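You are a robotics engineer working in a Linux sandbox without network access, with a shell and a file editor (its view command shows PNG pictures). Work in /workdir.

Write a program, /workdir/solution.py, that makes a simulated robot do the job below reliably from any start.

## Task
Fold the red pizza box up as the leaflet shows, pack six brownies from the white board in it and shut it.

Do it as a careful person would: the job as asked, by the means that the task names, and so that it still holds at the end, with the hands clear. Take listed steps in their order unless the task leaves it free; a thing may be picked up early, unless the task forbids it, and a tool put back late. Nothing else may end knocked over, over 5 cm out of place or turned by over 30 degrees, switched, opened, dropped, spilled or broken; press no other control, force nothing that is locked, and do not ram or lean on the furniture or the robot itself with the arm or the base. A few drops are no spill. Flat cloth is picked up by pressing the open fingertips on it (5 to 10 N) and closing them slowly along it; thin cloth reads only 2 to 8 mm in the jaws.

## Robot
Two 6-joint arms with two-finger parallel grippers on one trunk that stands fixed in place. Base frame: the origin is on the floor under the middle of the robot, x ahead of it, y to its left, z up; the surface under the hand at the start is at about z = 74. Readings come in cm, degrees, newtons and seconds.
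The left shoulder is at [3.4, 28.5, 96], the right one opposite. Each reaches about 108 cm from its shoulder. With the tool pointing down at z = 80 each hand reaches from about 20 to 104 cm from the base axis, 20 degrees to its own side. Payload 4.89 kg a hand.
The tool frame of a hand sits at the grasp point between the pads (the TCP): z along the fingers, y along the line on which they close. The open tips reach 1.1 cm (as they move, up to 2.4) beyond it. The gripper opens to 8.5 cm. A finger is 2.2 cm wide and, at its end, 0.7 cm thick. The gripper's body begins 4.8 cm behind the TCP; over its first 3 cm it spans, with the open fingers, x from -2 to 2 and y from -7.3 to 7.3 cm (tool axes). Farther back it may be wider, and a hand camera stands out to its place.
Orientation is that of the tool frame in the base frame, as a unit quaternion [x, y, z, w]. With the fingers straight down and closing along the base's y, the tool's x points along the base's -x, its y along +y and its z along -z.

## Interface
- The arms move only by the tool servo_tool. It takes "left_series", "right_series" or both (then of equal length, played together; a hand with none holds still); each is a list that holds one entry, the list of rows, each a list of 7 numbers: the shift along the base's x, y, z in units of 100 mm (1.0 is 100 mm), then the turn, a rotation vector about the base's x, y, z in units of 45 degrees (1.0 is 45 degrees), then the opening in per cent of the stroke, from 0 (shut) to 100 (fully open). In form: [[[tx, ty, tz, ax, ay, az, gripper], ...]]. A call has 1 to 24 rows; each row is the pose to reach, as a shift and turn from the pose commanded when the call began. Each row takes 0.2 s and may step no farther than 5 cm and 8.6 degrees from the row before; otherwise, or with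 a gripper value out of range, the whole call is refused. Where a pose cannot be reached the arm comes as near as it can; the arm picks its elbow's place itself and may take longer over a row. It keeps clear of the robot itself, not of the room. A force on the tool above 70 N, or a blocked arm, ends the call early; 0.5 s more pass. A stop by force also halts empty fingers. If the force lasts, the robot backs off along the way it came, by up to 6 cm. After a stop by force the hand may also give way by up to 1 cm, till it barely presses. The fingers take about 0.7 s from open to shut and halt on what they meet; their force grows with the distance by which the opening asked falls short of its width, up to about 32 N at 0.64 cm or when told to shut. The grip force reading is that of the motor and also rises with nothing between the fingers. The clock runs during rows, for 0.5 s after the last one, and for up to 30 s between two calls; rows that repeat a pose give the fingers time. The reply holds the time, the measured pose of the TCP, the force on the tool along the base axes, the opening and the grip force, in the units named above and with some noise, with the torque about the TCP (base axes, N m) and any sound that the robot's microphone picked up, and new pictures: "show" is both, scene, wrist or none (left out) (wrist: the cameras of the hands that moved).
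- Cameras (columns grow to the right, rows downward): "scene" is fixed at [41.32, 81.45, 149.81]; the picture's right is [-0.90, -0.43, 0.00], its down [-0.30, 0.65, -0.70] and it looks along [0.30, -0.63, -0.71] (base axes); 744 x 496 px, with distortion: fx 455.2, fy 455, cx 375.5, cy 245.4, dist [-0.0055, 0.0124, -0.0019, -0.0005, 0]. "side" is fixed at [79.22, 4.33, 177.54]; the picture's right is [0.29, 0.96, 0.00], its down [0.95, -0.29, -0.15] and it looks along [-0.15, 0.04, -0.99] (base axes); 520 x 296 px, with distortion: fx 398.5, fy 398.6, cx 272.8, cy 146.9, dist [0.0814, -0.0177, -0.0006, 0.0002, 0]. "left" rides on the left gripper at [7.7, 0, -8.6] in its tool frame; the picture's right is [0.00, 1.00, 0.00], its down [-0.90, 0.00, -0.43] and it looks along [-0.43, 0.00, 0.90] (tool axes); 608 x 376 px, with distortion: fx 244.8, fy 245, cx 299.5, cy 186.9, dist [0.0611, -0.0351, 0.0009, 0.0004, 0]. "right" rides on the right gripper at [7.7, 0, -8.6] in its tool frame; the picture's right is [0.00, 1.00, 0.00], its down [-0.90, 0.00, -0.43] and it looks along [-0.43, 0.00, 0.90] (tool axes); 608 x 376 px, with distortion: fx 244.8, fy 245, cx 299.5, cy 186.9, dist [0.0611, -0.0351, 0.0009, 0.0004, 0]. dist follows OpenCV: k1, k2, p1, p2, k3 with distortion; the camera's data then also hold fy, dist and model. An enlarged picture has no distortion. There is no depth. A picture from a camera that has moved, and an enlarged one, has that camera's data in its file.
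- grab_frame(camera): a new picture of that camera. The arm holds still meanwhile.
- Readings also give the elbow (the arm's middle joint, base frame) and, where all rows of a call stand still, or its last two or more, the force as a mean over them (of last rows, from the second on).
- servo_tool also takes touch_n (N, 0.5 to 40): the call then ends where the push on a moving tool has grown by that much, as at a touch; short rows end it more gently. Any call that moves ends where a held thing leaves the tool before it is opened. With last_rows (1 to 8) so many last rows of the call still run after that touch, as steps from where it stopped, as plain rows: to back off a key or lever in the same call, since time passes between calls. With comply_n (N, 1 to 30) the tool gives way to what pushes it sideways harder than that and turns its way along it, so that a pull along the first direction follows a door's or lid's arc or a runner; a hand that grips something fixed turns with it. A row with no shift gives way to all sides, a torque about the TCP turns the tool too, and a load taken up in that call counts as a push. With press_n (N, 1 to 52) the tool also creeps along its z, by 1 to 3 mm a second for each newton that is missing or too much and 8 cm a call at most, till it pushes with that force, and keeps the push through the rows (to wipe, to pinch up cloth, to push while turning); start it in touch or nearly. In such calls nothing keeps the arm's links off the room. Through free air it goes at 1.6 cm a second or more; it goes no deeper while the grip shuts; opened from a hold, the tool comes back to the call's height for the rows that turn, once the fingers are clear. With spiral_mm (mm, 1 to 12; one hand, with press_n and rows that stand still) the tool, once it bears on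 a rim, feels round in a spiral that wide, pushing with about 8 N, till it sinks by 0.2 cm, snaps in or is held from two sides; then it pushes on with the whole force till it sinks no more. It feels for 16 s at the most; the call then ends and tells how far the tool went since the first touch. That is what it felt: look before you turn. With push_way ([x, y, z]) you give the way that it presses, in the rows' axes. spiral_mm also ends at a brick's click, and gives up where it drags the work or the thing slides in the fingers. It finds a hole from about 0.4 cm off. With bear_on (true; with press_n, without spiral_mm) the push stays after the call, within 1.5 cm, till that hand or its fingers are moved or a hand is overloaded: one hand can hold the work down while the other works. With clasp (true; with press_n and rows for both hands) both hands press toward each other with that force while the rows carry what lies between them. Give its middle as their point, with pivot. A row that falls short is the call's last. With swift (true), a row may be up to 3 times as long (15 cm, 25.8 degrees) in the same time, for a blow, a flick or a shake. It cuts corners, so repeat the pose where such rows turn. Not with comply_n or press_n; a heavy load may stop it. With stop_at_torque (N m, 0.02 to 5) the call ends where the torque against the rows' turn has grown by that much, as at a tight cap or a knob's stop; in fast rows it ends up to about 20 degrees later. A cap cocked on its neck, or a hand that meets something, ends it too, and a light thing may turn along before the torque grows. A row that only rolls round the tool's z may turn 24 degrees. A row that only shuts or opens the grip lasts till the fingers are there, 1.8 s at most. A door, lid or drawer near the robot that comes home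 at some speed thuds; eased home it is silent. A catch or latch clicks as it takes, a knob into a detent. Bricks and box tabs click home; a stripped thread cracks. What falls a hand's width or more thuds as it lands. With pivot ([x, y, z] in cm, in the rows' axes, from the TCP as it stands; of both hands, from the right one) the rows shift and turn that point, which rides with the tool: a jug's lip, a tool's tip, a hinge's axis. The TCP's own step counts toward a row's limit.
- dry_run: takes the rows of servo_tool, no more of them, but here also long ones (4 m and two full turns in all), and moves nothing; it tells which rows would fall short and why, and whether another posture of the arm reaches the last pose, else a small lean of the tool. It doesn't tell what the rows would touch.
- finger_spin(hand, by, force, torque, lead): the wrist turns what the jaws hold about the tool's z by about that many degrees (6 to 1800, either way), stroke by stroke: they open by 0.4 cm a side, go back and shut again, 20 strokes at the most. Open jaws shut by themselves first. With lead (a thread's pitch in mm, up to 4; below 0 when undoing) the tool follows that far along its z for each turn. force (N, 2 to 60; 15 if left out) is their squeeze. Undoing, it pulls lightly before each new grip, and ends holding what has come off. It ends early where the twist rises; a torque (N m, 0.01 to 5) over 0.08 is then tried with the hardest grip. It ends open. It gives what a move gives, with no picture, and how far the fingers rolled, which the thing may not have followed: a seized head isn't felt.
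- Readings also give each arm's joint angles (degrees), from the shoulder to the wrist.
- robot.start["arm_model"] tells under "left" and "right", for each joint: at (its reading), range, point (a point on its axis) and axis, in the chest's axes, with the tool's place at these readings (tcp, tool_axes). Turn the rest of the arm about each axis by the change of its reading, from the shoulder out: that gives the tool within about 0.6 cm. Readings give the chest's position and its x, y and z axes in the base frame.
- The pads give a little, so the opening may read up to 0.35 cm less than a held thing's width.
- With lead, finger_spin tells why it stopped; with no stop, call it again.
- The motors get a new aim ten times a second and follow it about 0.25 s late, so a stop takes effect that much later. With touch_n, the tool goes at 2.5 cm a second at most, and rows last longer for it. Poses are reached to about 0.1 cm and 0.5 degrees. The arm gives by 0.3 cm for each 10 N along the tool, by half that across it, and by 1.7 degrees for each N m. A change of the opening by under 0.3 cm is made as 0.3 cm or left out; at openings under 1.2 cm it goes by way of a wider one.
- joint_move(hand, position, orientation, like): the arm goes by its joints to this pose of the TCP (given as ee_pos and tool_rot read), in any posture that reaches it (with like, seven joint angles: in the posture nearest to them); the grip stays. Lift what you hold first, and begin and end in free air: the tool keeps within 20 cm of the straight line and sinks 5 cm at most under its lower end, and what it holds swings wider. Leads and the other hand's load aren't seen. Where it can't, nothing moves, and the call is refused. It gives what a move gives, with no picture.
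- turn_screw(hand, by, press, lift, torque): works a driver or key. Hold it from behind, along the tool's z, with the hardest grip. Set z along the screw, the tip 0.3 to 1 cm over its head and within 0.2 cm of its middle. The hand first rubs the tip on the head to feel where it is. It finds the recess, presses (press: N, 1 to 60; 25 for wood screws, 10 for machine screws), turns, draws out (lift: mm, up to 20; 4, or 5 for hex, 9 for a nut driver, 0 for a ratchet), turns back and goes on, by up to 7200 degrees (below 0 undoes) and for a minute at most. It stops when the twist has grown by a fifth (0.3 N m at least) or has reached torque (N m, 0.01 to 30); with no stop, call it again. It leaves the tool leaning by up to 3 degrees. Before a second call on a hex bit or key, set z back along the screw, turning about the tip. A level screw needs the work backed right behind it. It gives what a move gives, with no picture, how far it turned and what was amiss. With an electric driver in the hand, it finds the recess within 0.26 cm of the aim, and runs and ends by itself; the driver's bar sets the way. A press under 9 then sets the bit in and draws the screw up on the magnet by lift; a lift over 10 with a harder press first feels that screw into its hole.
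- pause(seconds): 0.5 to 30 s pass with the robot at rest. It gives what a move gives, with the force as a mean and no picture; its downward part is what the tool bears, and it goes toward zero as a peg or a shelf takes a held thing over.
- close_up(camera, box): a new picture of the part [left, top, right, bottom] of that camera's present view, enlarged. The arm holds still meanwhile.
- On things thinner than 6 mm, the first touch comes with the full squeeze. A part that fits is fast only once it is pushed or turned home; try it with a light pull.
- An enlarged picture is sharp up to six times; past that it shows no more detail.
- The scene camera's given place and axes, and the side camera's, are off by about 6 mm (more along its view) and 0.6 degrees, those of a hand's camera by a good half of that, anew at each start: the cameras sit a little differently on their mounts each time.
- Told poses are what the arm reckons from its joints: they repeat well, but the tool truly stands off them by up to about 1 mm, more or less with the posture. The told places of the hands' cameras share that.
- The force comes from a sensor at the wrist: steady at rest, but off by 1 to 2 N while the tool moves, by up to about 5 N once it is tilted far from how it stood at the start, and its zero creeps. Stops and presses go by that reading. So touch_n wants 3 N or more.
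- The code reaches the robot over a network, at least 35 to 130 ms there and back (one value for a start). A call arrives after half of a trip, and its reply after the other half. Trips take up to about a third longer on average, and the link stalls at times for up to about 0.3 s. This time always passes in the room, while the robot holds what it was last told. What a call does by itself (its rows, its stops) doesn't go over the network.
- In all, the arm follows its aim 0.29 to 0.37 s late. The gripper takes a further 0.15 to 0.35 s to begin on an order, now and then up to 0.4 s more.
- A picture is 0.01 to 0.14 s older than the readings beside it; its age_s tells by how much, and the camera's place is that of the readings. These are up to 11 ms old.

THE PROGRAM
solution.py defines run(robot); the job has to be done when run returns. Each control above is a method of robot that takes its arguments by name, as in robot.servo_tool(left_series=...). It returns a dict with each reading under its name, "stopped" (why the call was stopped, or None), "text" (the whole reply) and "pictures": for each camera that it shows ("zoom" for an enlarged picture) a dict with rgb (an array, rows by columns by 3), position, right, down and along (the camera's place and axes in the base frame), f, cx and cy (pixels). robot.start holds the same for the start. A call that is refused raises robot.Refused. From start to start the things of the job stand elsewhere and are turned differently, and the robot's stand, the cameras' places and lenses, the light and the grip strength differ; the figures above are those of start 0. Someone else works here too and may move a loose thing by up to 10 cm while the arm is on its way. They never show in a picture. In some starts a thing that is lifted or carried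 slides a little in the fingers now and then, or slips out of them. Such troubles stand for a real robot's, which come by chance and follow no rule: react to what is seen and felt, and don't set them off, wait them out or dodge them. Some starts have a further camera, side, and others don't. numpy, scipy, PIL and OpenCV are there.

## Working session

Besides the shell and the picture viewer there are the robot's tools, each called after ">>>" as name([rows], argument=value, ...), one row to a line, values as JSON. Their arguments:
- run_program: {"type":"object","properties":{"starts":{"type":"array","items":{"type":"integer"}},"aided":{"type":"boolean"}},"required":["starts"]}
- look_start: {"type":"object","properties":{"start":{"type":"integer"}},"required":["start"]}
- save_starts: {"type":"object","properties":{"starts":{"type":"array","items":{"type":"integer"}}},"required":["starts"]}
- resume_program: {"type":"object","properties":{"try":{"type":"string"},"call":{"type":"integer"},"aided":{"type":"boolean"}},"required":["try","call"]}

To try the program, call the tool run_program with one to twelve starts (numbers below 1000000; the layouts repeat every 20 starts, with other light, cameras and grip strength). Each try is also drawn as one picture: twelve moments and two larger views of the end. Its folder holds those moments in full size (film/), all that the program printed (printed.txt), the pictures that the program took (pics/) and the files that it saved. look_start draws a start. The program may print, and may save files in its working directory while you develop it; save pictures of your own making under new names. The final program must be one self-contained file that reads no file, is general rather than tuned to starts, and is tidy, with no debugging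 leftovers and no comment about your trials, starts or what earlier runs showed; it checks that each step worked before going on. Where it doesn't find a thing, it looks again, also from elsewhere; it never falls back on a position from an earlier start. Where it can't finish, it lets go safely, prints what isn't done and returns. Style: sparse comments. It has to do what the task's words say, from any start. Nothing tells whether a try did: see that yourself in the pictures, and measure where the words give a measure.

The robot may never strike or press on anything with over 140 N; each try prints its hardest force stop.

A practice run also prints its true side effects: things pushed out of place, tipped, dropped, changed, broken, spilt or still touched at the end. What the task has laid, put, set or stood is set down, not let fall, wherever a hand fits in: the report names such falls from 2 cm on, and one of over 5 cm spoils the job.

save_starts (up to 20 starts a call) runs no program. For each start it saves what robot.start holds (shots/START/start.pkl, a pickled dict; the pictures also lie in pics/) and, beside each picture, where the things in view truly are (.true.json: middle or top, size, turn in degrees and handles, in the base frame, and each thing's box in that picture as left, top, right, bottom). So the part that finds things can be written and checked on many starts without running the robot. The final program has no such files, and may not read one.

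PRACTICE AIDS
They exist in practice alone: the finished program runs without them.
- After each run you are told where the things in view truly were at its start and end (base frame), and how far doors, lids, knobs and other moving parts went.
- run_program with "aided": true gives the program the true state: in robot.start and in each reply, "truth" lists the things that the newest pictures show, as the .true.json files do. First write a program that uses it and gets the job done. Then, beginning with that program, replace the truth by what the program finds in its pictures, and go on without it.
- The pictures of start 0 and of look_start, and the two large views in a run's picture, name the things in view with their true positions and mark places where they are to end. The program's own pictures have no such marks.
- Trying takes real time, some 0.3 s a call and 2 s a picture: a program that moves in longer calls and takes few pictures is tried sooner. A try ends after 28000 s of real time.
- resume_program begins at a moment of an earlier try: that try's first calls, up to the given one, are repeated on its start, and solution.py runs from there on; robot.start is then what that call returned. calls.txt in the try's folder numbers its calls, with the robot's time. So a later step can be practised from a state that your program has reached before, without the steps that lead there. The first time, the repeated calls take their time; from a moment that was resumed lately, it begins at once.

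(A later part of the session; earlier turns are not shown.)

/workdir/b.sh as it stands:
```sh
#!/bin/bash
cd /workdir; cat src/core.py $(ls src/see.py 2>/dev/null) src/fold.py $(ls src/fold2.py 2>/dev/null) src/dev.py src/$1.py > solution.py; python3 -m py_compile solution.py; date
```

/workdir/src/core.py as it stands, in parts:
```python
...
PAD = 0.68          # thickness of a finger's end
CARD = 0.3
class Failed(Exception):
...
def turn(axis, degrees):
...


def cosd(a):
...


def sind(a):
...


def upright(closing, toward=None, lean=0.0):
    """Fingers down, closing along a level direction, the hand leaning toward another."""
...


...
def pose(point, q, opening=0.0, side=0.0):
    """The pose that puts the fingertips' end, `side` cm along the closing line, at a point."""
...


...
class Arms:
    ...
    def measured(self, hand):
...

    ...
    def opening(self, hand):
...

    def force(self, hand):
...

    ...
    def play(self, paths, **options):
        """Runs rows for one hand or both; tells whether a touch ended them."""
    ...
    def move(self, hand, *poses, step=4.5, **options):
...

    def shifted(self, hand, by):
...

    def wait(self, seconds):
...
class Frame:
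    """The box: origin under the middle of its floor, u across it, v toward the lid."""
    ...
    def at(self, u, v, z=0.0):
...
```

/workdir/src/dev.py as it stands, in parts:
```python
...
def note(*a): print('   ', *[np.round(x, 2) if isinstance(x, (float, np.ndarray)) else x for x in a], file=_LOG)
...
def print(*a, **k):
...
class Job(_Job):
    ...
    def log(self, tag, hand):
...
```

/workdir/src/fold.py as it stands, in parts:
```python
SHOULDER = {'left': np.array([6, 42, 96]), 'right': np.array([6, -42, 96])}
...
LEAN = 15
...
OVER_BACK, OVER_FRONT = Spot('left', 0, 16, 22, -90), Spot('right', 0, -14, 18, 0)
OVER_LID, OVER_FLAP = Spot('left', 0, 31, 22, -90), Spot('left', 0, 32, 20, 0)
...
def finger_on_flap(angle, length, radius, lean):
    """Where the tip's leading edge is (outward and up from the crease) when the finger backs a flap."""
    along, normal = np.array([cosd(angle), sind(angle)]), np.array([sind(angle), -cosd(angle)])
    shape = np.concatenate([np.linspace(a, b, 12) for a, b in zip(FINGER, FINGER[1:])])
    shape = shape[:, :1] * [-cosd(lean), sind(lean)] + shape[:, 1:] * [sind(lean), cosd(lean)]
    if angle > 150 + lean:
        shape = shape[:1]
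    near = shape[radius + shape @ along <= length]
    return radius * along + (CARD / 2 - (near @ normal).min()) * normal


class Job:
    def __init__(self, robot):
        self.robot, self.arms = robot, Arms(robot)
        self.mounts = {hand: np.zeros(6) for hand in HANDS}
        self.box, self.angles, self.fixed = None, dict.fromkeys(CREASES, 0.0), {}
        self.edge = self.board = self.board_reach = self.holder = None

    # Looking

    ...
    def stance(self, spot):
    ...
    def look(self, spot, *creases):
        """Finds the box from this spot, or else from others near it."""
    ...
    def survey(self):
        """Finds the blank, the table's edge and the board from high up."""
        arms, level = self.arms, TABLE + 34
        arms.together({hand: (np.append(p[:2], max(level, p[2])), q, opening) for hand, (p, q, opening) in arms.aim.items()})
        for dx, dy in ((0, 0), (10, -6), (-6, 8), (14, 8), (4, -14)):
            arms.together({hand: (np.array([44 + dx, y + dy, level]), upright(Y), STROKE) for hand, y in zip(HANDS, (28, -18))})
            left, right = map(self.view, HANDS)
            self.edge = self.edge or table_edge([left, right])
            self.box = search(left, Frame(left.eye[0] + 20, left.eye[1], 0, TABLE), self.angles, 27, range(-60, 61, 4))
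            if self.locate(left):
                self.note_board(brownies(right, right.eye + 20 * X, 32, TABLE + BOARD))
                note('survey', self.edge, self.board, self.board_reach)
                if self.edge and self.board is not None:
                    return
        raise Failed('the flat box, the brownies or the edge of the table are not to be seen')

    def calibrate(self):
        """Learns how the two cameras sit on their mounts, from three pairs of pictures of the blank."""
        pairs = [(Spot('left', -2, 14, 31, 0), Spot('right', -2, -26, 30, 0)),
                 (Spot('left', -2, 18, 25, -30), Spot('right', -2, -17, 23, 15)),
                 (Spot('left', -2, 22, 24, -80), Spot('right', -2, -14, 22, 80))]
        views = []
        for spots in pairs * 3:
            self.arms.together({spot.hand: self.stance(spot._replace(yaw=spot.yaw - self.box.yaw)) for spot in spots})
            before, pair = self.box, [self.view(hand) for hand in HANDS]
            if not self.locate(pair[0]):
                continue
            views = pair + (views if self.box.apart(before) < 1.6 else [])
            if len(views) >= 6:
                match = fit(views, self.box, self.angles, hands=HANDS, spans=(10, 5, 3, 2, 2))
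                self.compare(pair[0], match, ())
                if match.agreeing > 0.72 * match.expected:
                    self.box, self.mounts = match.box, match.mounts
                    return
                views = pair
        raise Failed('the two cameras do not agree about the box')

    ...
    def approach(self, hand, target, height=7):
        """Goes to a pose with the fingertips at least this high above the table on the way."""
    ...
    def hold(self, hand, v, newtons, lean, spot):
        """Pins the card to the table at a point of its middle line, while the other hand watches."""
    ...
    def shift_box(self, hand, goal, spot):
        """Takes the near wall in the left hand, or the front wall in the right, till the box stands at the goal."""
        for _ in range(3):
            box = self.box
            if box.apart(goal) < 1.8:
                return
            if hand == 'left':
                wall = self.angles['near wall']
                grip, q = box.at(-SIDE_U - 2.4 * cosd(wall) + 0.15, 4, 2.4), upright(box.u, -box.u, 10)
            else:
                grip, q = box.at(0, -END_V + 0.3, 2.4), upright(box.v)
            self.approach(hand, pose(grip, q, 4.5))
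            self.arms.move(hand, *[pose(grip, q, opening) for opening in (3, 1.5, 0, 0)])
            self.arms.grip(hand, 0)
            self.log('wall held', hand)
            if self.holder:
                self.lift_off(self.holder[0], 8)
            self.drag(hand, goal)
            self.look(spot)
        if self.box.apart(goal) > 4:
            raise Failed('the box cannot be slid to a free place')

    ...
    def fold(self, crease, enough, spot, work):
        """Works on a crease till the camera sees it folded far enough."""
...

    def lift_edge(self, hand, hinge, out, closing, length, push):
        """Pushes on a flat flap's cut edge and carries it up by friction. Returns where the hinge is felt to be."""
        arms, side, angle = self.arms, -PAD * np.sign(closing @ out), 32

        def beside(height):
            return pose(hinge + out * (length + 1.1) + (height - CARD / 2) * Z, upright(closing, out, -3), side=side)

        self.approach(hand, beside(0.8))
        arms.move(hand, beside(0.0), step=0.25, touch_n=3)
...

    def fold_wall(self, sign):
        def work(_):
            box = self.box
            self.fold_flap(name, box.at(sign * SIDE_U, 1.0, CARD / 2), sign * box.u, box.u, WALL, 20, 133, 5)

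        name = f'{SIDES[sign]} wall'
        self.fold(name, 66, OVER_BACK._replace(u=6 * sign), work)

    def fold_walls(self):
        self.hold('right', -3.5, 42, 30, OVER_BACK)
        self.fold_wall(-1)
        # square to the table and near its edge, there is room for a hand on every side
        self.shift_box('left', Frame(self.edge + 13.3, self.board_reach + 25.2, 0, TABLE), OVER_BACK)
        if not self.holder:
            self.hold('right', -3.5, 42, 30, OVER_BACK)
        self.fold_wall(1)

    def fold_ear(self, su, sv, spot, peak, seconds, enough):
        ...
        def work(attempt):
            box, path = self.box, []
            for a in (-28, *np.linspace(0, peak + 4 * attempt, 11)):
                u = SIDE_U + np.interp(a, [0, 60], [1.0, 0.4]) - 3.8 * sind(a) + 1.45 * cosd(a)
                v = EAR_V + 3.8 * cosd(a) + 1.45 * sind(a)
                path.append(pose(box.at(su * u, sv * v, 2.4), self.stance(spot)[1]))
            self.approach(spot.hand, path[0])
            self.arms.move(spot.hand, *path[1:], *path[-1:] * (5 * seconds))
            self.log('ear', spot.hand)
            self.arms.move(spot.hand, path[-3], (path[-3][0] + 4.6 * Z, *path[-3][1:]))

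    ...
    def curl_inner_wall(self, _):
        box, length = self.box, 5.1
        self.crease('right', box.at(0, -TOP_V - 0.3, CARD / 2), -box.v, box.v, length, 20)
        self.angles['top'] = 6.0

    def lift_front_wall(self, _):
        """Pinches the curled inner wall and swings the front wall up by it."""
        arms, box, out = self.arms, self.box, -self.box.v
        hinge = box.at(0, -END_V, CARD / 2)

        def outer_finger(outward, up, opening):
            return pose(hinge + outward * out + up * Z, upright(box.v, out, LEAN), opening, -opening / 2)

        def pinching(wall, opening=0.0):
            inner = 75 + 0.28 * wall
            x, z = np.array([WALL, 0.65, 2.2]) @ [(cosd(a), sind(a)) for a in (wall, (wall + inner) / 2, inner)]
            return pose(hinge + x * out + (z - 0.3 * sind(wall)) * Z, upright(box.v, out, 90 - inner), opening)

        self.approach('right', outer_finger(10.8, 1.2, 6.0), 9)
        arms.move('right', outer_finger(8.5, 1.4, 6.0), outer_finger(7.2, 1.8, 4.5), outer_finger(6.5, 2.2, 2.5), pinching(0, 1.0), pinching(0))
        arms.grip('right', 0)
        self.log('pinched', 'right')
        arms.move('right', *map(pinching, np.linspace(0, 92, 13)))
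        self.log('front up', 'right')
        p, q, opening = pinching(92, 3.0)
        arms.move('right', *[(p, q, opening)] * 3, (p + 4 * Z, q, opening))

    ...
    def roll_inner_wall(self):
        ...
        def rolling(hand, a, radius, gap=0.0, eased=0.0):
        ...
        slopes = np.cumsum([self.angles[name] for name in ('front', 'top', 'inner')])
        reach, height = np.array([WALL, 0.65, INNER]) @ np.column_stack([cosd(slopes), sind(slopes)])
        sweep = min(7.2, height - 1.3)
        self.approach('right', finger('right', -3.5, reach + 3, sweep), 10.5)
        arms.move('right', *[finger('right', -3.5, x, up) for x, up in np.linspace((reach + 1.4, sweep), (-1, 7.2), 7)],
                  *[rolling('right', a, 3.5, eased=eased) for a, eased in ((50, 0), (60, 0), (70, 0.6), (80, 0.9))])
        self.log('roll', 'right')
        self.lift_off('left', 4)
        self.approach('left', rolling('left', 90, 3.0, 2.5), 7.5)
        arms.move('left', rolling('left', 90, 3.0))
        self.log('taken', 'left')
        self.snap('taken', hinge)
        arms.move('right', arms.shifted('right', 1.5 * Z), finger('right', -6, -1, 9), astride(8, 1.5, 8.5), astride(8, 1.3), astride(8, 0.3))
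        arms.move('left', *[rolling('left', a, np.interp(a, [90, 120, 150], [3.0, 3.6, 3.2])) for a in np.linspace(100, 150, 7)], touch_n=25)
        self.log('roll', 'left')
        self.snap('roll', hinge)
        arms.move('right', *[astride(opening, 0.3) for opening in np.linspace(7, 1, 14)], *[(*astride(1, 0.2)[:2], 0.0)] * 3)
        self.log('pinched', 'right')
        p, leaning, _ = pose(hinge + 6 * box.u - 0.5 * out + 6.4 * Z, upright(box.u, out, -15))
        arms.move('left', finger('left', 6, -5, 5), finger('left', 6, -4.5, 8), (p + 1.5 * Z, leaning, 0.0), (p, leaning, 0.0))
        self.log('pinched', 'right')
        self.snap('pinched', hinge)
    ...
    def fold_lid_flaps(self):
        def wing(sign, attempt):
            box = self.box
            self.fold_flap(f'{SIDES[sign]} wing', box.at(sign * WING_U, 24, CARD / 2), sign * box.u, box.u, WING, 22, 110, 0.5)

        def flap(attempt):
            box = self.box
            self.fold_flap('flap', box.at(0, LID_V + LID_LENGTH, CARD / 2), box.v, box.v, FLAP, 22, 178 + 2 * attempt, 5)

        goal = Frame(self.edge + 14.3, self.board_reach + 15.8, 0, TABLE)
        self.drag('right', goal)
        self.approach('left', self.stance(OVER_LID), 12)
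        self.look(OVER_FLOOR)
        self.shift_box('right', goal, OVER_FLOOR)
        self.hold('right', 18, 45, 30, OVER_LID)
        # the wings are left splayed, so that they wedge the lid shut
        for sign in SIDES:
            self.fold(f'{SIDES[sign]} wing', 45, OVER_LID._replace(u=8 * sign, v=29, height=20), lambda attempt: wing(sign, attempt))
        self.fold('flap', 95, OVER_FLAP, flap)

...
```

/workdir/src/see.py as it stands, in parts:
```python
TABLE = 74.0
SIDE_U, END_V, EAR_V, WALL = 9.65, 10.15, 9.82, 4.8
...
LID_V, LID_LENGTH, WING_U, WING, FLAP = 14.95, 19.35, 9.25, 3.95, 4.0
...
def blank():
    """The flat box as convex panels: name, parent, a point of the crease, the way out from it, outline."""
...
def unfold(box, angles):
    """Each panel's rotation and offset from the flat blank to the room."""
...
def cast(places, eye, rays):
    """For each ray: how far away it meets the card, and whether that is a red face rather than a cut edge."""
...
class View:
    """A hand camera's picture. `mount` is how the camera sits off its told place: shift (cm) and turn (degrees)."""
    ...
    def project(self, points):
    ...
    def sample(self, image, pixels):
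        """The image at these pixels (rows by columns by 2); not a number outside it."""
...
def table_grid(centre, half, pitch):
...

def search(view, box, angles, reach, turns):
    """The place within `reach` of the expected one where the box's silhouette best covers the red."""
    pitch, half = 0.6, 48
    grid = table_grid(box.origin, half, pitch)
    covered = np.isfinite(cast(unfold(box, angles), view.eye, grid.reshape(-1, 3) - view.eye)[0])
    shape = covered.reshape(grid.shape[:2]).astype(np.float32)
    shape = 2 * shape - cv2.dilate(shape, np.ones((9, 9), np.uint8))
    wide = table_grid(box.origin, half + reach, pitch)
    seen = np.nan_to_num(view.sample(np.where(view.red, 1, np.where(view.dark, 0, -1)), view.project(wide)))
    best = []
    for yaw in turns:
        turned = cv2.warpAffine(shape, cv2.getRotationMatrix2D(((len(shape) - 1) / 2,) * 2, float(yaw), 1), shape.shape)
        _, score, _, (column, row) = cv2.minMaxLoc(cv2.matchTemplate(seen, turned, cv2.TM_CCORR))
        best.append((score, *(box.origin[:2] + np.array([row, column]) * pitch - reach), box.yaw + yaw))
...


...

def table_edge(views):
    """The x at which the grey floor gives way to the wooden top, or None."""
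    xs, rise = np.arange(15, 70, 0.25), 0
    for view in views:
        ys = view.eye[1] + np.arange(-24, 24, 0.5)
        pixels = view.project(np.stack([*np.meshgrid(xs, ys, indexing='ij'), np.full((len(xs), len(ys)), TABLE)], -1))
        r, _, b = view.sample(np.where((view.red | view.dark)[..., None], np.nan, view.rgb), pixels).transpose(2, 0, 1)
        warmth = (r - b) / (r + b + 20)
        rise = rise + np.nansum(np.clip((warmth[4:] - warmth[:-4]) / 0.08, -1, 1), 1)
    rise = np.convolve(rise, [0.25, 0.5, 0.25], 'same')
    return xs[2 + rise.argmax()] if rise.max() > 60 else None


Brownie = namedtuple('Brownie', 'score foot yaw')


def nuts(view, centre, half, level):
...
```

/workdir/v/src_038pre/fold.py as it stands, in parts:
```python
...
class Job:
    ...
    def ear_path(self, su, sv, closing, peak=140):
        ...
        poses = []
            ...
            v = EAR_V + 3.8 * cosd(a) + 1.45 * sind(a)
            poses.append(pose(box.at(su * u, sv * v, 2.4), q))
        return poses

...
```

View /tmp/a.png

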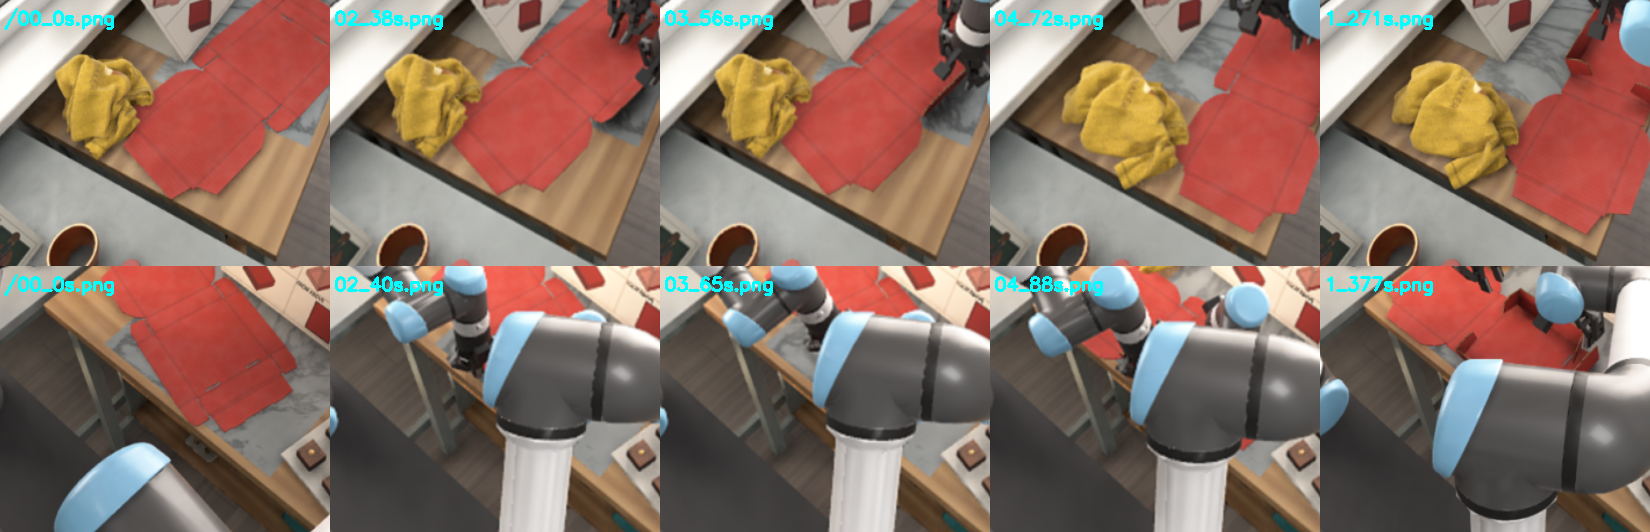

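View /tmp/b.png

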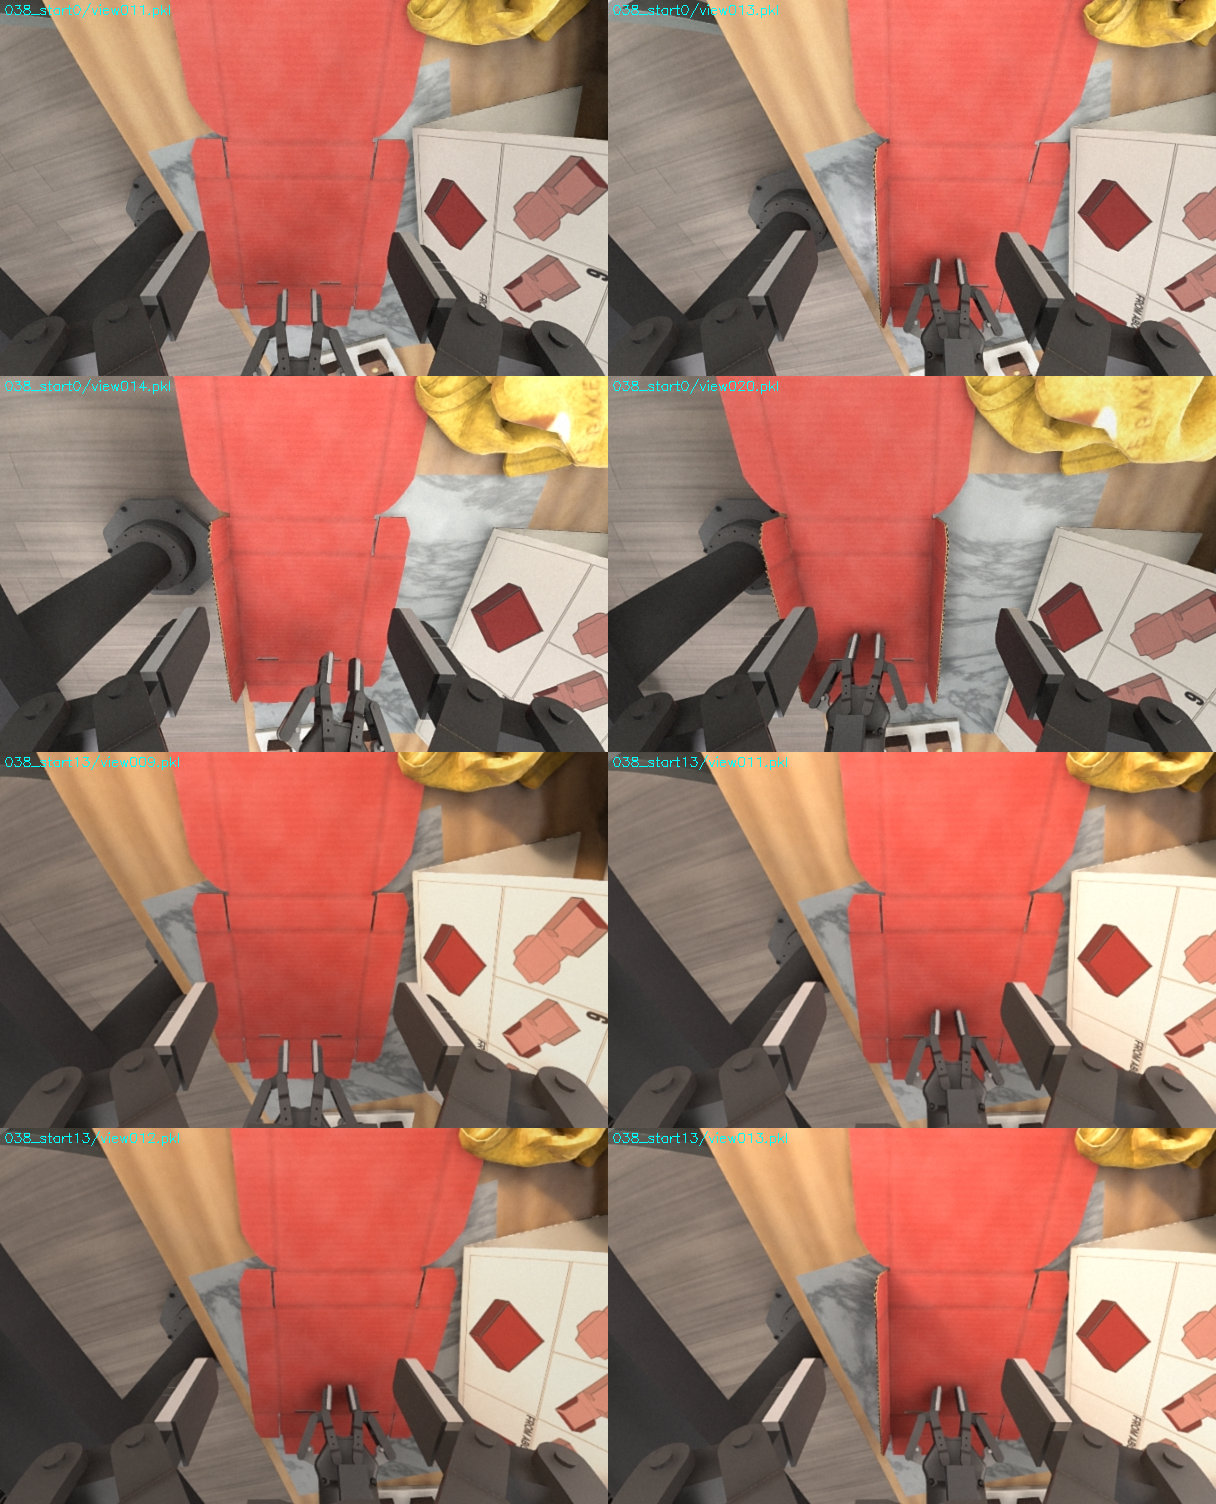

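```bash
cd /workdir && cp -r src v/src_038 && python3 - <<'EOF'
import re
s=open('src/fold.py').read()
def rep(a,b,n=1):
    global s
    assert s.count(a)==n,(s.count(a),a)
    s=s.replace(a,b)

rep('''    near = shape[radius + shape @ along <= length]
    return radius * along + (CARD / 2 - (near @ normal).min()) * normal
''','''    near = shape[radius + shape @ along <= length]
    tip = radius * along + (CARD / 2 - (near @ normal).min()) * normal
    return tip + max(0, 0.15 - tip[1]) * np.array([sind(lean) / cosd(lean), 1])


def most_lean(tip, toward, lean):
    """The lean, up to the wished one, at which the left wrist still keeps clear of its own arm."""
    while lean > -8 and np.hypot(*(tip + 29.5 * sind(lean) * toward - SHOULDER['left'])[:2]) < 27.4:
        lean -= 1
    return lean
''')

rep('''        """Finds the blank, the table's edge and the board from high up."""''','''        """Finds the blank and the board from high up."""''')
rep('''            self.edge = self.edge or table_edge([left, right])
''','')
rep('''                note('survey', self.edge, self.board, self.board_reach)
                if self.edge and self.board is not None:
                    return
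        raise Failed('the flat box, the brownies or the edge of the table are not to be seen')''','''                note('survey', self.board, self.board_reach)
                if self.board is not None:
                    return
        raise Failed('the flat box or the brownies are not to be seen')''')
rep('''        """Learns how the two cameras sit on their mounts, from three pairs of pictures of the blank."""''','''        """Learns how the cameras sit on their mounts, and where the table ends, from three pairs of pictures."""''')
rep('''                if match.agreeing > 0.72 * match.expected:
                    self.box, self.mounts = match.box, match.mounts
                    return
                views = pair
        raise Failed('the two cameras do not agree about the box')''','''                self.edge = table_edge(views)
                note('edge', self.edge)
                if match.agreeing > 0.72 * match.expected and self.edge:
                    self.box, self.mounts = match.box, match.mounts
                    return
                views = pair
        raise Failed('the two cameras do not agree about the box and the table')''')

rep('''                wall = self.angles['near wall']
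                grip, q = box.at(-SIDE_U - 2.4 * cosd(wall) + 0.15, 4, 2.4), upright(box.u, -box.u, 10)
''','''                lean = min(most_lean(place.at(-SIDE_U - 0.5, 4), -place.u, 10) for place in (box, goal))
                grip, q = box.at(-SIDE_U - 2.4 * sind(lean), 4, 2.4), upright(box.u, -box.u, lean)
''')

a=s.index('    def lift_edge('); b=s.index('    def fold_wall(')
s=s[:a]+'''    def lift_edge(self, hand, hinge, out, closing, length, push, lean):
        """Pushes on a flat flap's cut edge and carries it up by friction. Returns where the hinge is felt to be."""
        arms, side, angle, overhang = self.arms, -PAD * np.sign(closing @ out), 32, min(-3, lean)

        def finger(outward, up):
            return pose(hinge + outward * out + up * Z, upright(closing, out, overhang), side=side)

        self.approach(hand, finger(-1.6, 0.8))
        if not arms.move(hand, finger(-1.6, -0.5), step=0.25, touch_n=3):
            raise Failed('no card under the finger')
        # only a finger that rubs on the table catches the thin edge
        low, beside = arms.tip(hand, side)[2] - hinge[2] - CARD - 0.1, length + 0.9
        self.log('card', hand)
        arms.move(hand, finger(-1.6, 2.2), finger(beside, 2.2), finger(beside, 0.8), finger(beside, low + 0.3), finger(beside, low),
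                  *[finger(outward, low) for outward in np.linspace(beside, length - 0.2, 5)])
        self.log('table', hand)
        press = dict(press_n=push, push_way=[float(c) for c in -out])
        for _ in range(3):
            arms.play({hand: [arms.aim[hand]] * 4}, **press)
            self.log('edge', hand)
            if arms.force(hand) @ out > 0.8 * push or (arms.tip(hand, side) - hinge) @ out < length - 1.2:
                break
        if arms.force(hand) @ out < 0.6 * push:
            raise Failed('no edge to push on')
        start = arms.tip(hand, side) + arms.aim[hand][0] - arms.measured(hand)[0]
        rows = [pose(start + length * sind(a) * Z - out * length * (1 - cosd(a)),
                     upright(closing, out, np.interp(a, [0, 10, angle], [overhang, min(0, lean), lean])), side=side)
                for a in (1, 2.5, 4.5, 7, 10, 13, 16, 20, 24, 28, angle)]
        arms.play({hand: rows}, **press)
        self.log('risen', hand)
        tip = arms.tip(hand, side)
        height = min(tip[2] - hinge[2] + CARD / 2 * cosd(angle), length)
        felt = (tip - hinge) @ out - np.sqrt(length ** 2 - height ** 2)
        note('felt', felt, lean)
        if abs(felt) > 2.0 or arms.force(hand) @ out < 0.3 * push:
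            raise Failed('the edge slipped off the finger')
        return hinge + felt * out

    def crease(self, hand, hinge, out, closing, length, push, lean):
        """Carries a flat flap upright by its edge and lets it spring half way back. Returns the felt hinge."""
        hinge = self.lift_edge(hand, hinge, out, closing, length, push, lean)

        def on_edge(a, extra):
            r = length + extra
            point = hinge + (r * cosd(a) + CARD / 2 * sind(a) - 0.4) * out + (r * sind(a) - CARD / 2 * cosd(a)) * Z
            return pose(point, upright(closing, out, lean), side=-PAD * np.sign(closing @ out))

        self.arms.move(hand, *[on_edge(a, -0.25) for a in (42, 52, 62, 72, 82, 82)], on_edge(68, 0.6), on_edge(45, 1.3), on_edge(35, 2.0))
        return hinge

    def fold_flap(self, crease, hinge, out, closing, length, push, peak, seconds):
        """Bends a flap well past its mark with the back of a left finger, since it springs back."""
        arms, side = self.arms, -PAD * np.sign(closing @ out)
        lean = most_lean(hinge + (length + 0.9 + PAD) * out, out, LEAN)

        def finger(outward, up, lean):
            return pose(hinge + outward * out + up * Z, upright(closing, out, lean), side=side)

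        if self.angles[crease] < 22:
            hinge = self.crease('left', hinge, out, closing, length, push, lean)
        else:
            self.approach('left', finger(length + 0.9, 7, lean))
        angles = np.linspace(36, peak, int(peak / 10))
        leans = np.interp(angles, [50, 100, 135, 170], [lean, min(LEAN, lean + 8), min(LEAN, lean + 8), 2])
        arms.move('left', finger(length + 0.9, 0.6, lean),
                  *[finger(*finger_on_flap(a, length, length - 1.2, lean), lean) for a, lean in zip(angles, leans)])
        self.log('peak', 'left')
        arms.wait(seconds)
        arms.move('left', arms.shifted('left', (6.5 - arms.tip('left')[2] + hinge[2]) * Z), step=1.0)

'''+s[b:]

rep('''    def fold_walls(self):
        self.hold('right', -3.5, 42, 30, OVER_BACK)
        self.fold_wall(-1)
        # square to the table and near its edge, there is room for a hand on every side
        self.shift_box('left', Frame(self.edge + 13.3, self.board_reach + 25.2, 0, TABLE), OVER_BACK)
''','''    def bare_lid(self):
        """Nudges off the lid whatever hangs over it, so that it is not dragged along."""
        for _ in range(4):
            view = self.look(OVER_LID._replace(u=5))
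            points, middle = hidden(view, self.box, self.angles), self.box.at(0, 27, CARD + 0.2)
            note('hidden', len(points))
            if len(points) < 3:
                return
            way = (points.mean(0) - middle) * [1, 1, 0]
            way /= np.linalg.norm(way)
            reach, q = (points - middle) @ way, upright(np.cross(Z, way) * np.sign(way[0]))
            start, end = (pose(middle + r * way, q, 3.5) for r in (reach.min() - 4, reach.max() + 2.2))
            self.approach('left', start, 9)
            self.arms.move('left', end, step=1)
            self.log('nudged', 'left')
            self.arms.move('left', self.arms.shifted('left', 2 * Z - 3 * way))

    def work_place(self, gap):
        """Square to the table and near its edge, but not too near the robot, there is room for a hand on every side."""
        return Frame(max(self.edge + 13, 46.5), self.board_reach + gap, 0, TABLE)

    def fold_walls(self):
        self.hold('right', -3.5, 42, 30, OVER_BACK)
        self.bare_lid()
        self.fold_wall(-1)
        self.shift_box('left', self.work_place(25.2), OVER_BACK)
''')
rep('''            box, path = self.box, []
            for a in''','''            box, path = self.box, []
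            lean = most_lean(box.at(su * 13.8, sv * 12.5), -box.u, 0)
            q = turn(box.v, -lean) * self.stance(spot)[1]
            for a in''')
rep('''sv * v, 2.4), self.stance(spot)[1]))''','''sv * v, 2.4), q))''')
rep('''box.v, length, 20)
''','''box.v, length, 18, LEAN)
''')
rep('''sign * box.u, box.u, WALL, 20, 133, 5)''','''sign * box.u, box.u, WALL, 18, 133, 5)''')
rep('''box.u, WING, 22, 110''','''box.u, WING, 20, 110''')
rep('''box.v, FLAP, 22, 178''','''box.v, FLAP, 20, 178''')
rep('''        self.approach('left', rolling('left', 90, 3.0, 2.5), 7.5)
        arms.move('left', rolling('left', 90, 3.0))
''','''        self.approach('left', rolling('left', 90, 4.0, 2.5, 0.3), 7.5)
        arms.move('left', rolling('left', 90, 4.0, eased=0.3))
''')
rep('''*[rolling('left', a, np.interp(a, [90, 120, 150], [3.0, 3.6, 3.2])) for a in np.linspace(100, 150, 7)], touch_n=25)''','''*[rolling('left', a, np.interp(a, [90, 150], [4.0, 2.9]), eased=0.3) for a in np.linspace(100, 150, 7)])''')
rep('''        self.log('pinched', 'right')
        p, leaning, _''','''        self.log('pinched', 'right')
        if not 0.6 < arms.opening('right') < 1.8:
            raise Failed('the two walls did not come together')
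        p, leaning, _''')
rep('''        goal = Frame(self.edge + 14.3, self.board_reach + 15.8, 0, TABLE)
''','''        goal = self.work_place(15.8)
''')
open('src/fold.py','w').write(s)

s=open('src/see.py').read()
rep('''def search(view, box, angles, reach, turns):
    """The place within `reach` of the expected one where the box's silhouette best covers the red."""
    pitch, half = 0.6, 48
    grid = table_grid(box.origin, half, pitch)
    covered = np.isfinite(cast(unfold(box, angles), view.eye, grid.reshape(-1, 3) - view.eye)[0])
    shape = covered.reshape(grid.shape[:2]).astype(np.float32)
''','''def silhouette(view, box, angles, grid):
    depth, _ = cast(unfold(box, angles), view.eye, grid.reshape(-1, 3) - view.eye)
    return np.isfinite(depth).reshape(grid.shape[:2]).astype(np.float32)


def hidden(view, box, angles):
    """The points of the flat lid that something else hides."""
    grid = table_grid(box.at(0, 27), 20, 0.25)
    inside = cv2.erode(silhouette(view, box, angles, grid), np.ones((3, 3), np.uint8)) > 0
    other = np.nan_to_num(view.sample(~view.red & ~view.dark, view.project(grid)))
    other = cv2.morphologyEx(other, cv2.MORPH_OPEN, np.ones((4, 4), np.uint8)) > 0.9
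    return grid[inside & other & ((grid - box.origin) @ box.v > LID_V + 3)]


def search(view, box, angles, reach, turns):
    """The place within `reach` of the expected one where the box's silhouette best covers the red."""
    pitch, half = 0.6, 48
    shape = silhouette(view, box, angles, table_grid(box.origin, half, pitch))
''')
open('src/see.py','w').write(s)
EOF
./b.sh m0; cat v/mock.py | head -60; cat > v/ld.py <<'EOF'
import pickle,cv2,numpy as np,glob,sys
G={}
exec(open('/workdir/src/core.py').read()+open('/workdir/src/see.py').read()+open('/workdir/src/fold.py').read(),G)
globals().update({k:v for k,v in G.items() if not k.startswith('__')})
np.set_printoptions(precision=2,suppress=True,linewidth=200)
def load(path,mounts=None):
    d=pickle.load(open(path,'rb')); p=dict(d['pic']); p['rgb']=cv2.imdecode(p.pop('png'),1)[...,::-1]
    v=View(d['hand'],p,(mounts or d['state']['mounts'])[d['hand']]); v.d=d
    s=d['state']; v.box=s['box'] and Frame(*s['box'],TABLE); v.angles=s['angles']
    return v
EOF
cat > v/t20.py <<'EOF'
from ld import *
for s,true in ((0,50),(1,40),(11,50),(13,35),(14,30),(18,30)):
    fs=sorted(glob.glob(f'/workdir/runs/038_start{s}/view*.pkl'))
    vs=[load(f) for f in fs[:14]]
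    k=next(i for i,v in enumerate(vs) if np.any(v.d['state']['mounts']['left']))
    m=vs[k].d['state']['mounts']; cal=[load(f,m) for f in fs[k-6:k]]
    print(s,true,table_edge(cal),[table_edge([v]) for v in cal],[len(hidden(v,vs[k].box,v.angles)) for v in cal[::2]+[vs[k]]])
EOF
cd v && python3 t20.py
```

```text
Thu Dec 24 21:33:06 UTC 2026
import sys,os,pickle
os.makedirs('/tmp/mock_start7',exist_ok=True); os.chdir('/tmp/mock_start7')
exec(open('/workdir/solution.py').read())
class R:
    class Refused(Exception): pass
    def __init__(s):
        s.start=pickle.load(open('/workdir/shots/7/start.pkl','rb')); s.r={k:v for k,v in s.start.items()}; s.r.update(stopped=None,text=''); s.calls=0
    def pause(s,seconds): s.r=dict(s.r,time=s.r['time']+seconds,stopped=None,text=''); return s.r
    def servo_tool(s,**k):
        r=dict(s.r,stopped=None,text=''); s.calls+=1
        for h in HANDS:
            if h+'_series' not in k: continue
            rows=np.array(k[h+'_series'][0]); assert 1<=len(rows)<=24
            a=np.vstack([np.zeros(6),rows[:,:6]])
            assert np.linalg.norm(np.diff(a[:,:3],axis=0),axis=1).max()<=0.5,'step'
            Q=Rotation.from_rotvec(a[:,3:]*45,degrees=True); assert np.degrees((Q[1:]*Q[:-1].inv()).magnitude()).max()<=8.6,'turn'
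            p,q,_=job.arms.aim[h]
            F=-np.array(k['push_way'])*k['press_n'] if 'press_n' in k else np.zeros(3)
            q=Q[-1]*q; al=q.apply(Z)
            r[h+'_ee_pos']=list(p+rows[-1,:3]*10+0.015*(F+(F@al)*al)); r[h+'_tool_rot']=list(q.as_quat()); r[h+'_opening']=max(0.0,rows[-1,6]*.085) or 0.0
            r[h+'_force']=list(F); n=len(rows)
        r['time']+=0.5+0.2*n
        if 'touch_n' in k: r['stopped']='touch'
        if k.get('press_n')==52: r['text']='x\n heard: click, click'
        s.r=r; return r
    def grab_frame(s,camera): return dict(pictures={camera:s.start['pictures'][camera]})
E={'inner':29,'front':45,'flap':100,'back':39,'lid':12}
robot=R(); job=Job(robot); job.snaps=False
def loc(view,*cs,share=0):
    for c in cs: job.angles[c]=E.get(c,90)
    return True
job.locate=loc; job.view=lambda h:None
job.box=Frame(56,22,30,74); job.edge=40; job.board=np.array([60,-19,75.]); job.board_reach=-9.5
pk=[]; wt=[Brownie(1,np.array([54+8*i,-15-8*j,75.]),-5) for i in range(3) for j in range(2)]
job.take_stock=lambda:(list(pk),list(wt))
def brownies(view,c,half,level,*a): return [Brownie(1,np.array([*c[:2],level]),3)]
oc=job.carry
def carry(slot): oc(slot); wt.pop(); pk.append(Brownie(1,job.box.at(*slot),0)); _print(slot)
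job.carry=carry
ol=job.lift_lid; job.lift_lid=lambda: ol() or True
for f in (job.fold_walls,job.fold_ears,job.raise_front,job.latch_front,job.fold_lid_flaps,job.raise_lid,job.pack,job.shut_lid,job.stand_back):
    f(); _print(f.__name__,round(robot.r['time']),robot.calls)
0 50 49.75 [None, np.float64(50.0), None, None, None, np.float64(49.75)] [89, 85, 93, 65]
1 40 40.25 [np.float64(40.25), np.float64(39.75), None, None, None, None] [0, 4, 11, 2]
11 50 50.0 [None, np.float64(50.25), None, None, None, None] [6, 4, 13, 0]
13 35 35.0 [None, np.float64(34.75), None, np.float64(35.0), None, None] [144, 141, 138, 82]
14 30 65.0 [None, None, None, None, None, None] [1, 2, 1, 4]
18 30 30.0 [None, np.float64(29.75), None, None, None, None] [7, 4, 31, 12]
```

```bash
cd /workdir/v && cat > t21.py <<'EOF'
from ld import *
ims=[]
for s in (14,18):
    fs=sorted(glob.glob(f'/workdir/runs/038_start{s}/view*.pkl'))
    vs=[load(f) for f in fs[:14]]
    k=next(i for i,v in enumerate(vs) if np.any(v.d['state']['mounts']['left']))
    m=vs[k].d['state']['mounts']; cal=[load(f,m) for f in fs[k-6:k]]
    for v in (cal if s==14 else [cal[4],vs[k]]):
        im=v.picture['rgb'][...,::-1].copy()
        if v.hand=='left':
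            for p in v.project(hidden(v,vs[k].box,v.angles)): cv2.circle(im,tuple(np.int32(p)),1,(255,0,0),-1)
        for p in v.project(np.array([[30,y,74] for y in range(-60,70,3)])): cv2.circle(im,tuple(np.int32(p)),1,(0,255,0),-1)
        ims.append(im)
cv2.imwrite('/tmp/a.png',np.vstack([np.hstack(ims[i:i+2]) for i in range(0,len(ims),2)]))
EOF
python3 t21.py
```

```text
(no output)
```

View /tmp/a.png

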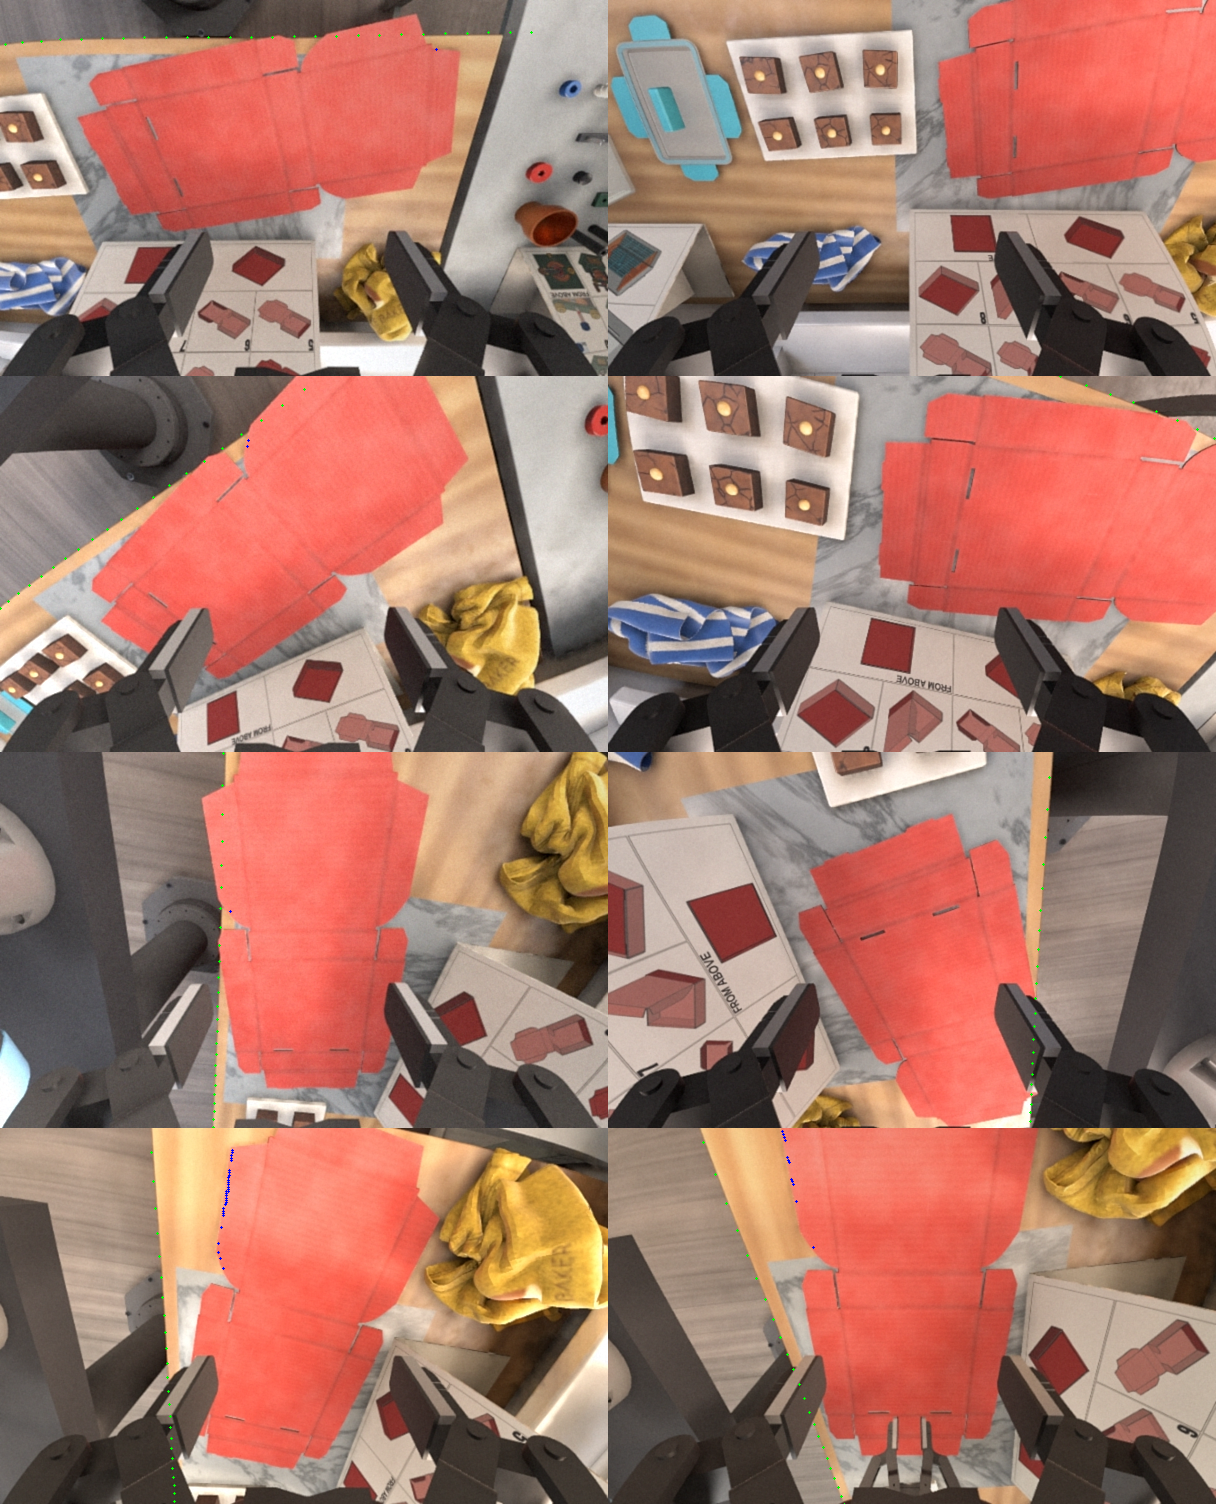

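```bash
cd /workdir && cat > v/ed.py <<'EOF'
class F:
    def __init__(s,p): s.p='/workdir/src/'+p; s.s=open(s.p).read()
    def rep(s,a,b,n=1):
        assert s.s.count(a)==n,(s.s.count(a),a)
        s.s=s.s.replace(a,b); return s
    def between(s,a,b,new):
        i=s.s.index(a); j=s.s.index(b,i) if b else len(s.s); s.s=s.s[:i]+new+s.s[j:]; return s
    def save(s): open(s.p,'w').write(s.s)
EOF
python3 - <<'EOF'
import sys; sys.path.insert(0,'v')
from ed import F
f=F('see.py')
f.rep("grid), np.ones((3, 3), np.uint8)) > 0","grid), np.ones((5, 5), np.uint8)) > 0")
f.between('def table_edge(','Brownie = ','''def table_edge(views):
    """The x at which the grey floor gives way to the wooden top, or None."""
    xs, rise = np.arange(15, 70, 0.25), 0
    for view in views:
        ys = view.eye[1] + np.arange(-36, 36, 0.5)
        pixels = view.project(np.stack([*np.meshgrid(xs, ys, indexing='ij'), np.full((len(xs), len(ys)), TABLE)], -1))
        r, _, b = view.sample(np.where((view.red | view.dark)[..., None], np.nan, view.rgb), pixels).transpose(2, 0, 1)
        warmth = (r - b) / (r + b + 20)
        # from in front of the edge, the table's frame shows too
        rise = rise + np.nansum(np.clip((warmth[4:] - warmth[:-4]) / 0.08, -1, 1), 1) * (xs[2:-2] < view.eye[0] + 5)
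    rise = np.convolve(rise, [0.25, 0.5, 0.25], 'same')
    note('rise', rise.max(), np.sort(rise[abs(np.arange(len(rise)) - rise.argmax()) > 6])[-1])
    return xs[2 + rise.argmax()] if rise.max() > 60 else None


''').save()
f=F('fold.py')
f.rep("""                if self.board is not None:
                    return
""","""                if self.board is not None:
                    self.overviews = [left, right]
                    return
""").rep("table_edge(views)","table_edge(views + self.overviews)")
f.rep("""        self.edge = self.board = self.board_reach = self.holder = None
""","""        self.edge = self.board = self.board_reach = self.holder = None
        self.overviews = []
""").save()
EOF
sed -i 's/^G={}/G={"note":lambda *a:print("   ",*a)}/' v/ld.py
cat > v/t20.py <<'EOF'
from ld import *
for s,true in ((0,50),(1,40),(11,50),(13,35),(14,30),(18,30)):
    fs=sorted(glob.glob(f'/workdir/runs/038_start{s}/view*.pkl'))
    vs=[load(f) for f in fs[:14]]
    k=next(i for i,v in enumerate(vs) if np.any(v.d['state']['mounts']['left']))
    m=vs[k].d['state']['mounts']; cal=[load(f,m) for f in fs[k-6:k]]
    print(s,true,table_edge(cal+vs[:2]),[len(hidden(v,vs[k].box,v.angles)) for v in cal[::2]+[vs[k]]])
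EOF
cd v && python3 t20.py; cd ..; ./b.sh m0; sed -i 's/^job.locate=loc;/hidden=lambda *a:[]\njob.locate=loc;/' v/mock.py; python3 v/mock.py 2>&1 | tail -12
```

```text
    rise 376.9149703979492 30.606555461883545
0 50 50.0 [67, 64, 70, 52]
    rise 673.8050231933594 51.20761203765869
1 40 40.0 [0, 0, 0, 0]
    rise 271.91455078125 56.897528648376465
11 50 50.0 [0, 0, 0, 0]
    rise 604.3023529052734 27.356313228607178
13 35 35.0 [120, 118, 115, 68]
    rise 365.5876007080078 81.31061553955078
14 30 29.75 [0, 0, 0, 0]
    rise 497.9189682006836 102.96400833129883
18 30 29.75 [0, 0, 0, 0]
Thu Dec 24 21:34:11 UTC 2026
fold_walls 74 35
fold_ears 121 59
raise_front 144 72
inner wall: the two walls did not come together
inner wall: the two walls did not come together
inner wall: the two walls did not come together
Traceback (most recent call last):
  File "/workdir/v/mock.py", line 43, in <module>
    f(); _print(f.__name__,round(robot.r['time']),robot.calls)
    ~^^
  File "<string>", line 982, in latch_front
Failed: the tabs did not click home
```

```bash
cd /workdir && sed -i 's/rise.max() > 60/rise.max() > 120/' src/see.py && sed -i 's/rows\[-1,6\]\*.085) or 0.0/rows[-1,6]*.085) or float(h=="right")/' v/mock.py && ./b.sh m0 && python3 v/mock.py 2>&1 | tail -16
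```

```text
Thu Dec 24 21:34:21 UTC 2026
fold_walls 74 35
fold_ears 121 59
raise_front 144 72
latch_front 172 86
fold_lid_flaps 248 122
raise_lid 288 137
(5.4, 4.0)
(0.0, 4.0)
(-5.4, 4.0)
(5.4, -2.9)
(0.0, -2.9)
(-5.4, -2.9)
pack 349 185
shut_lid 384 200
stand_back 385 201
```

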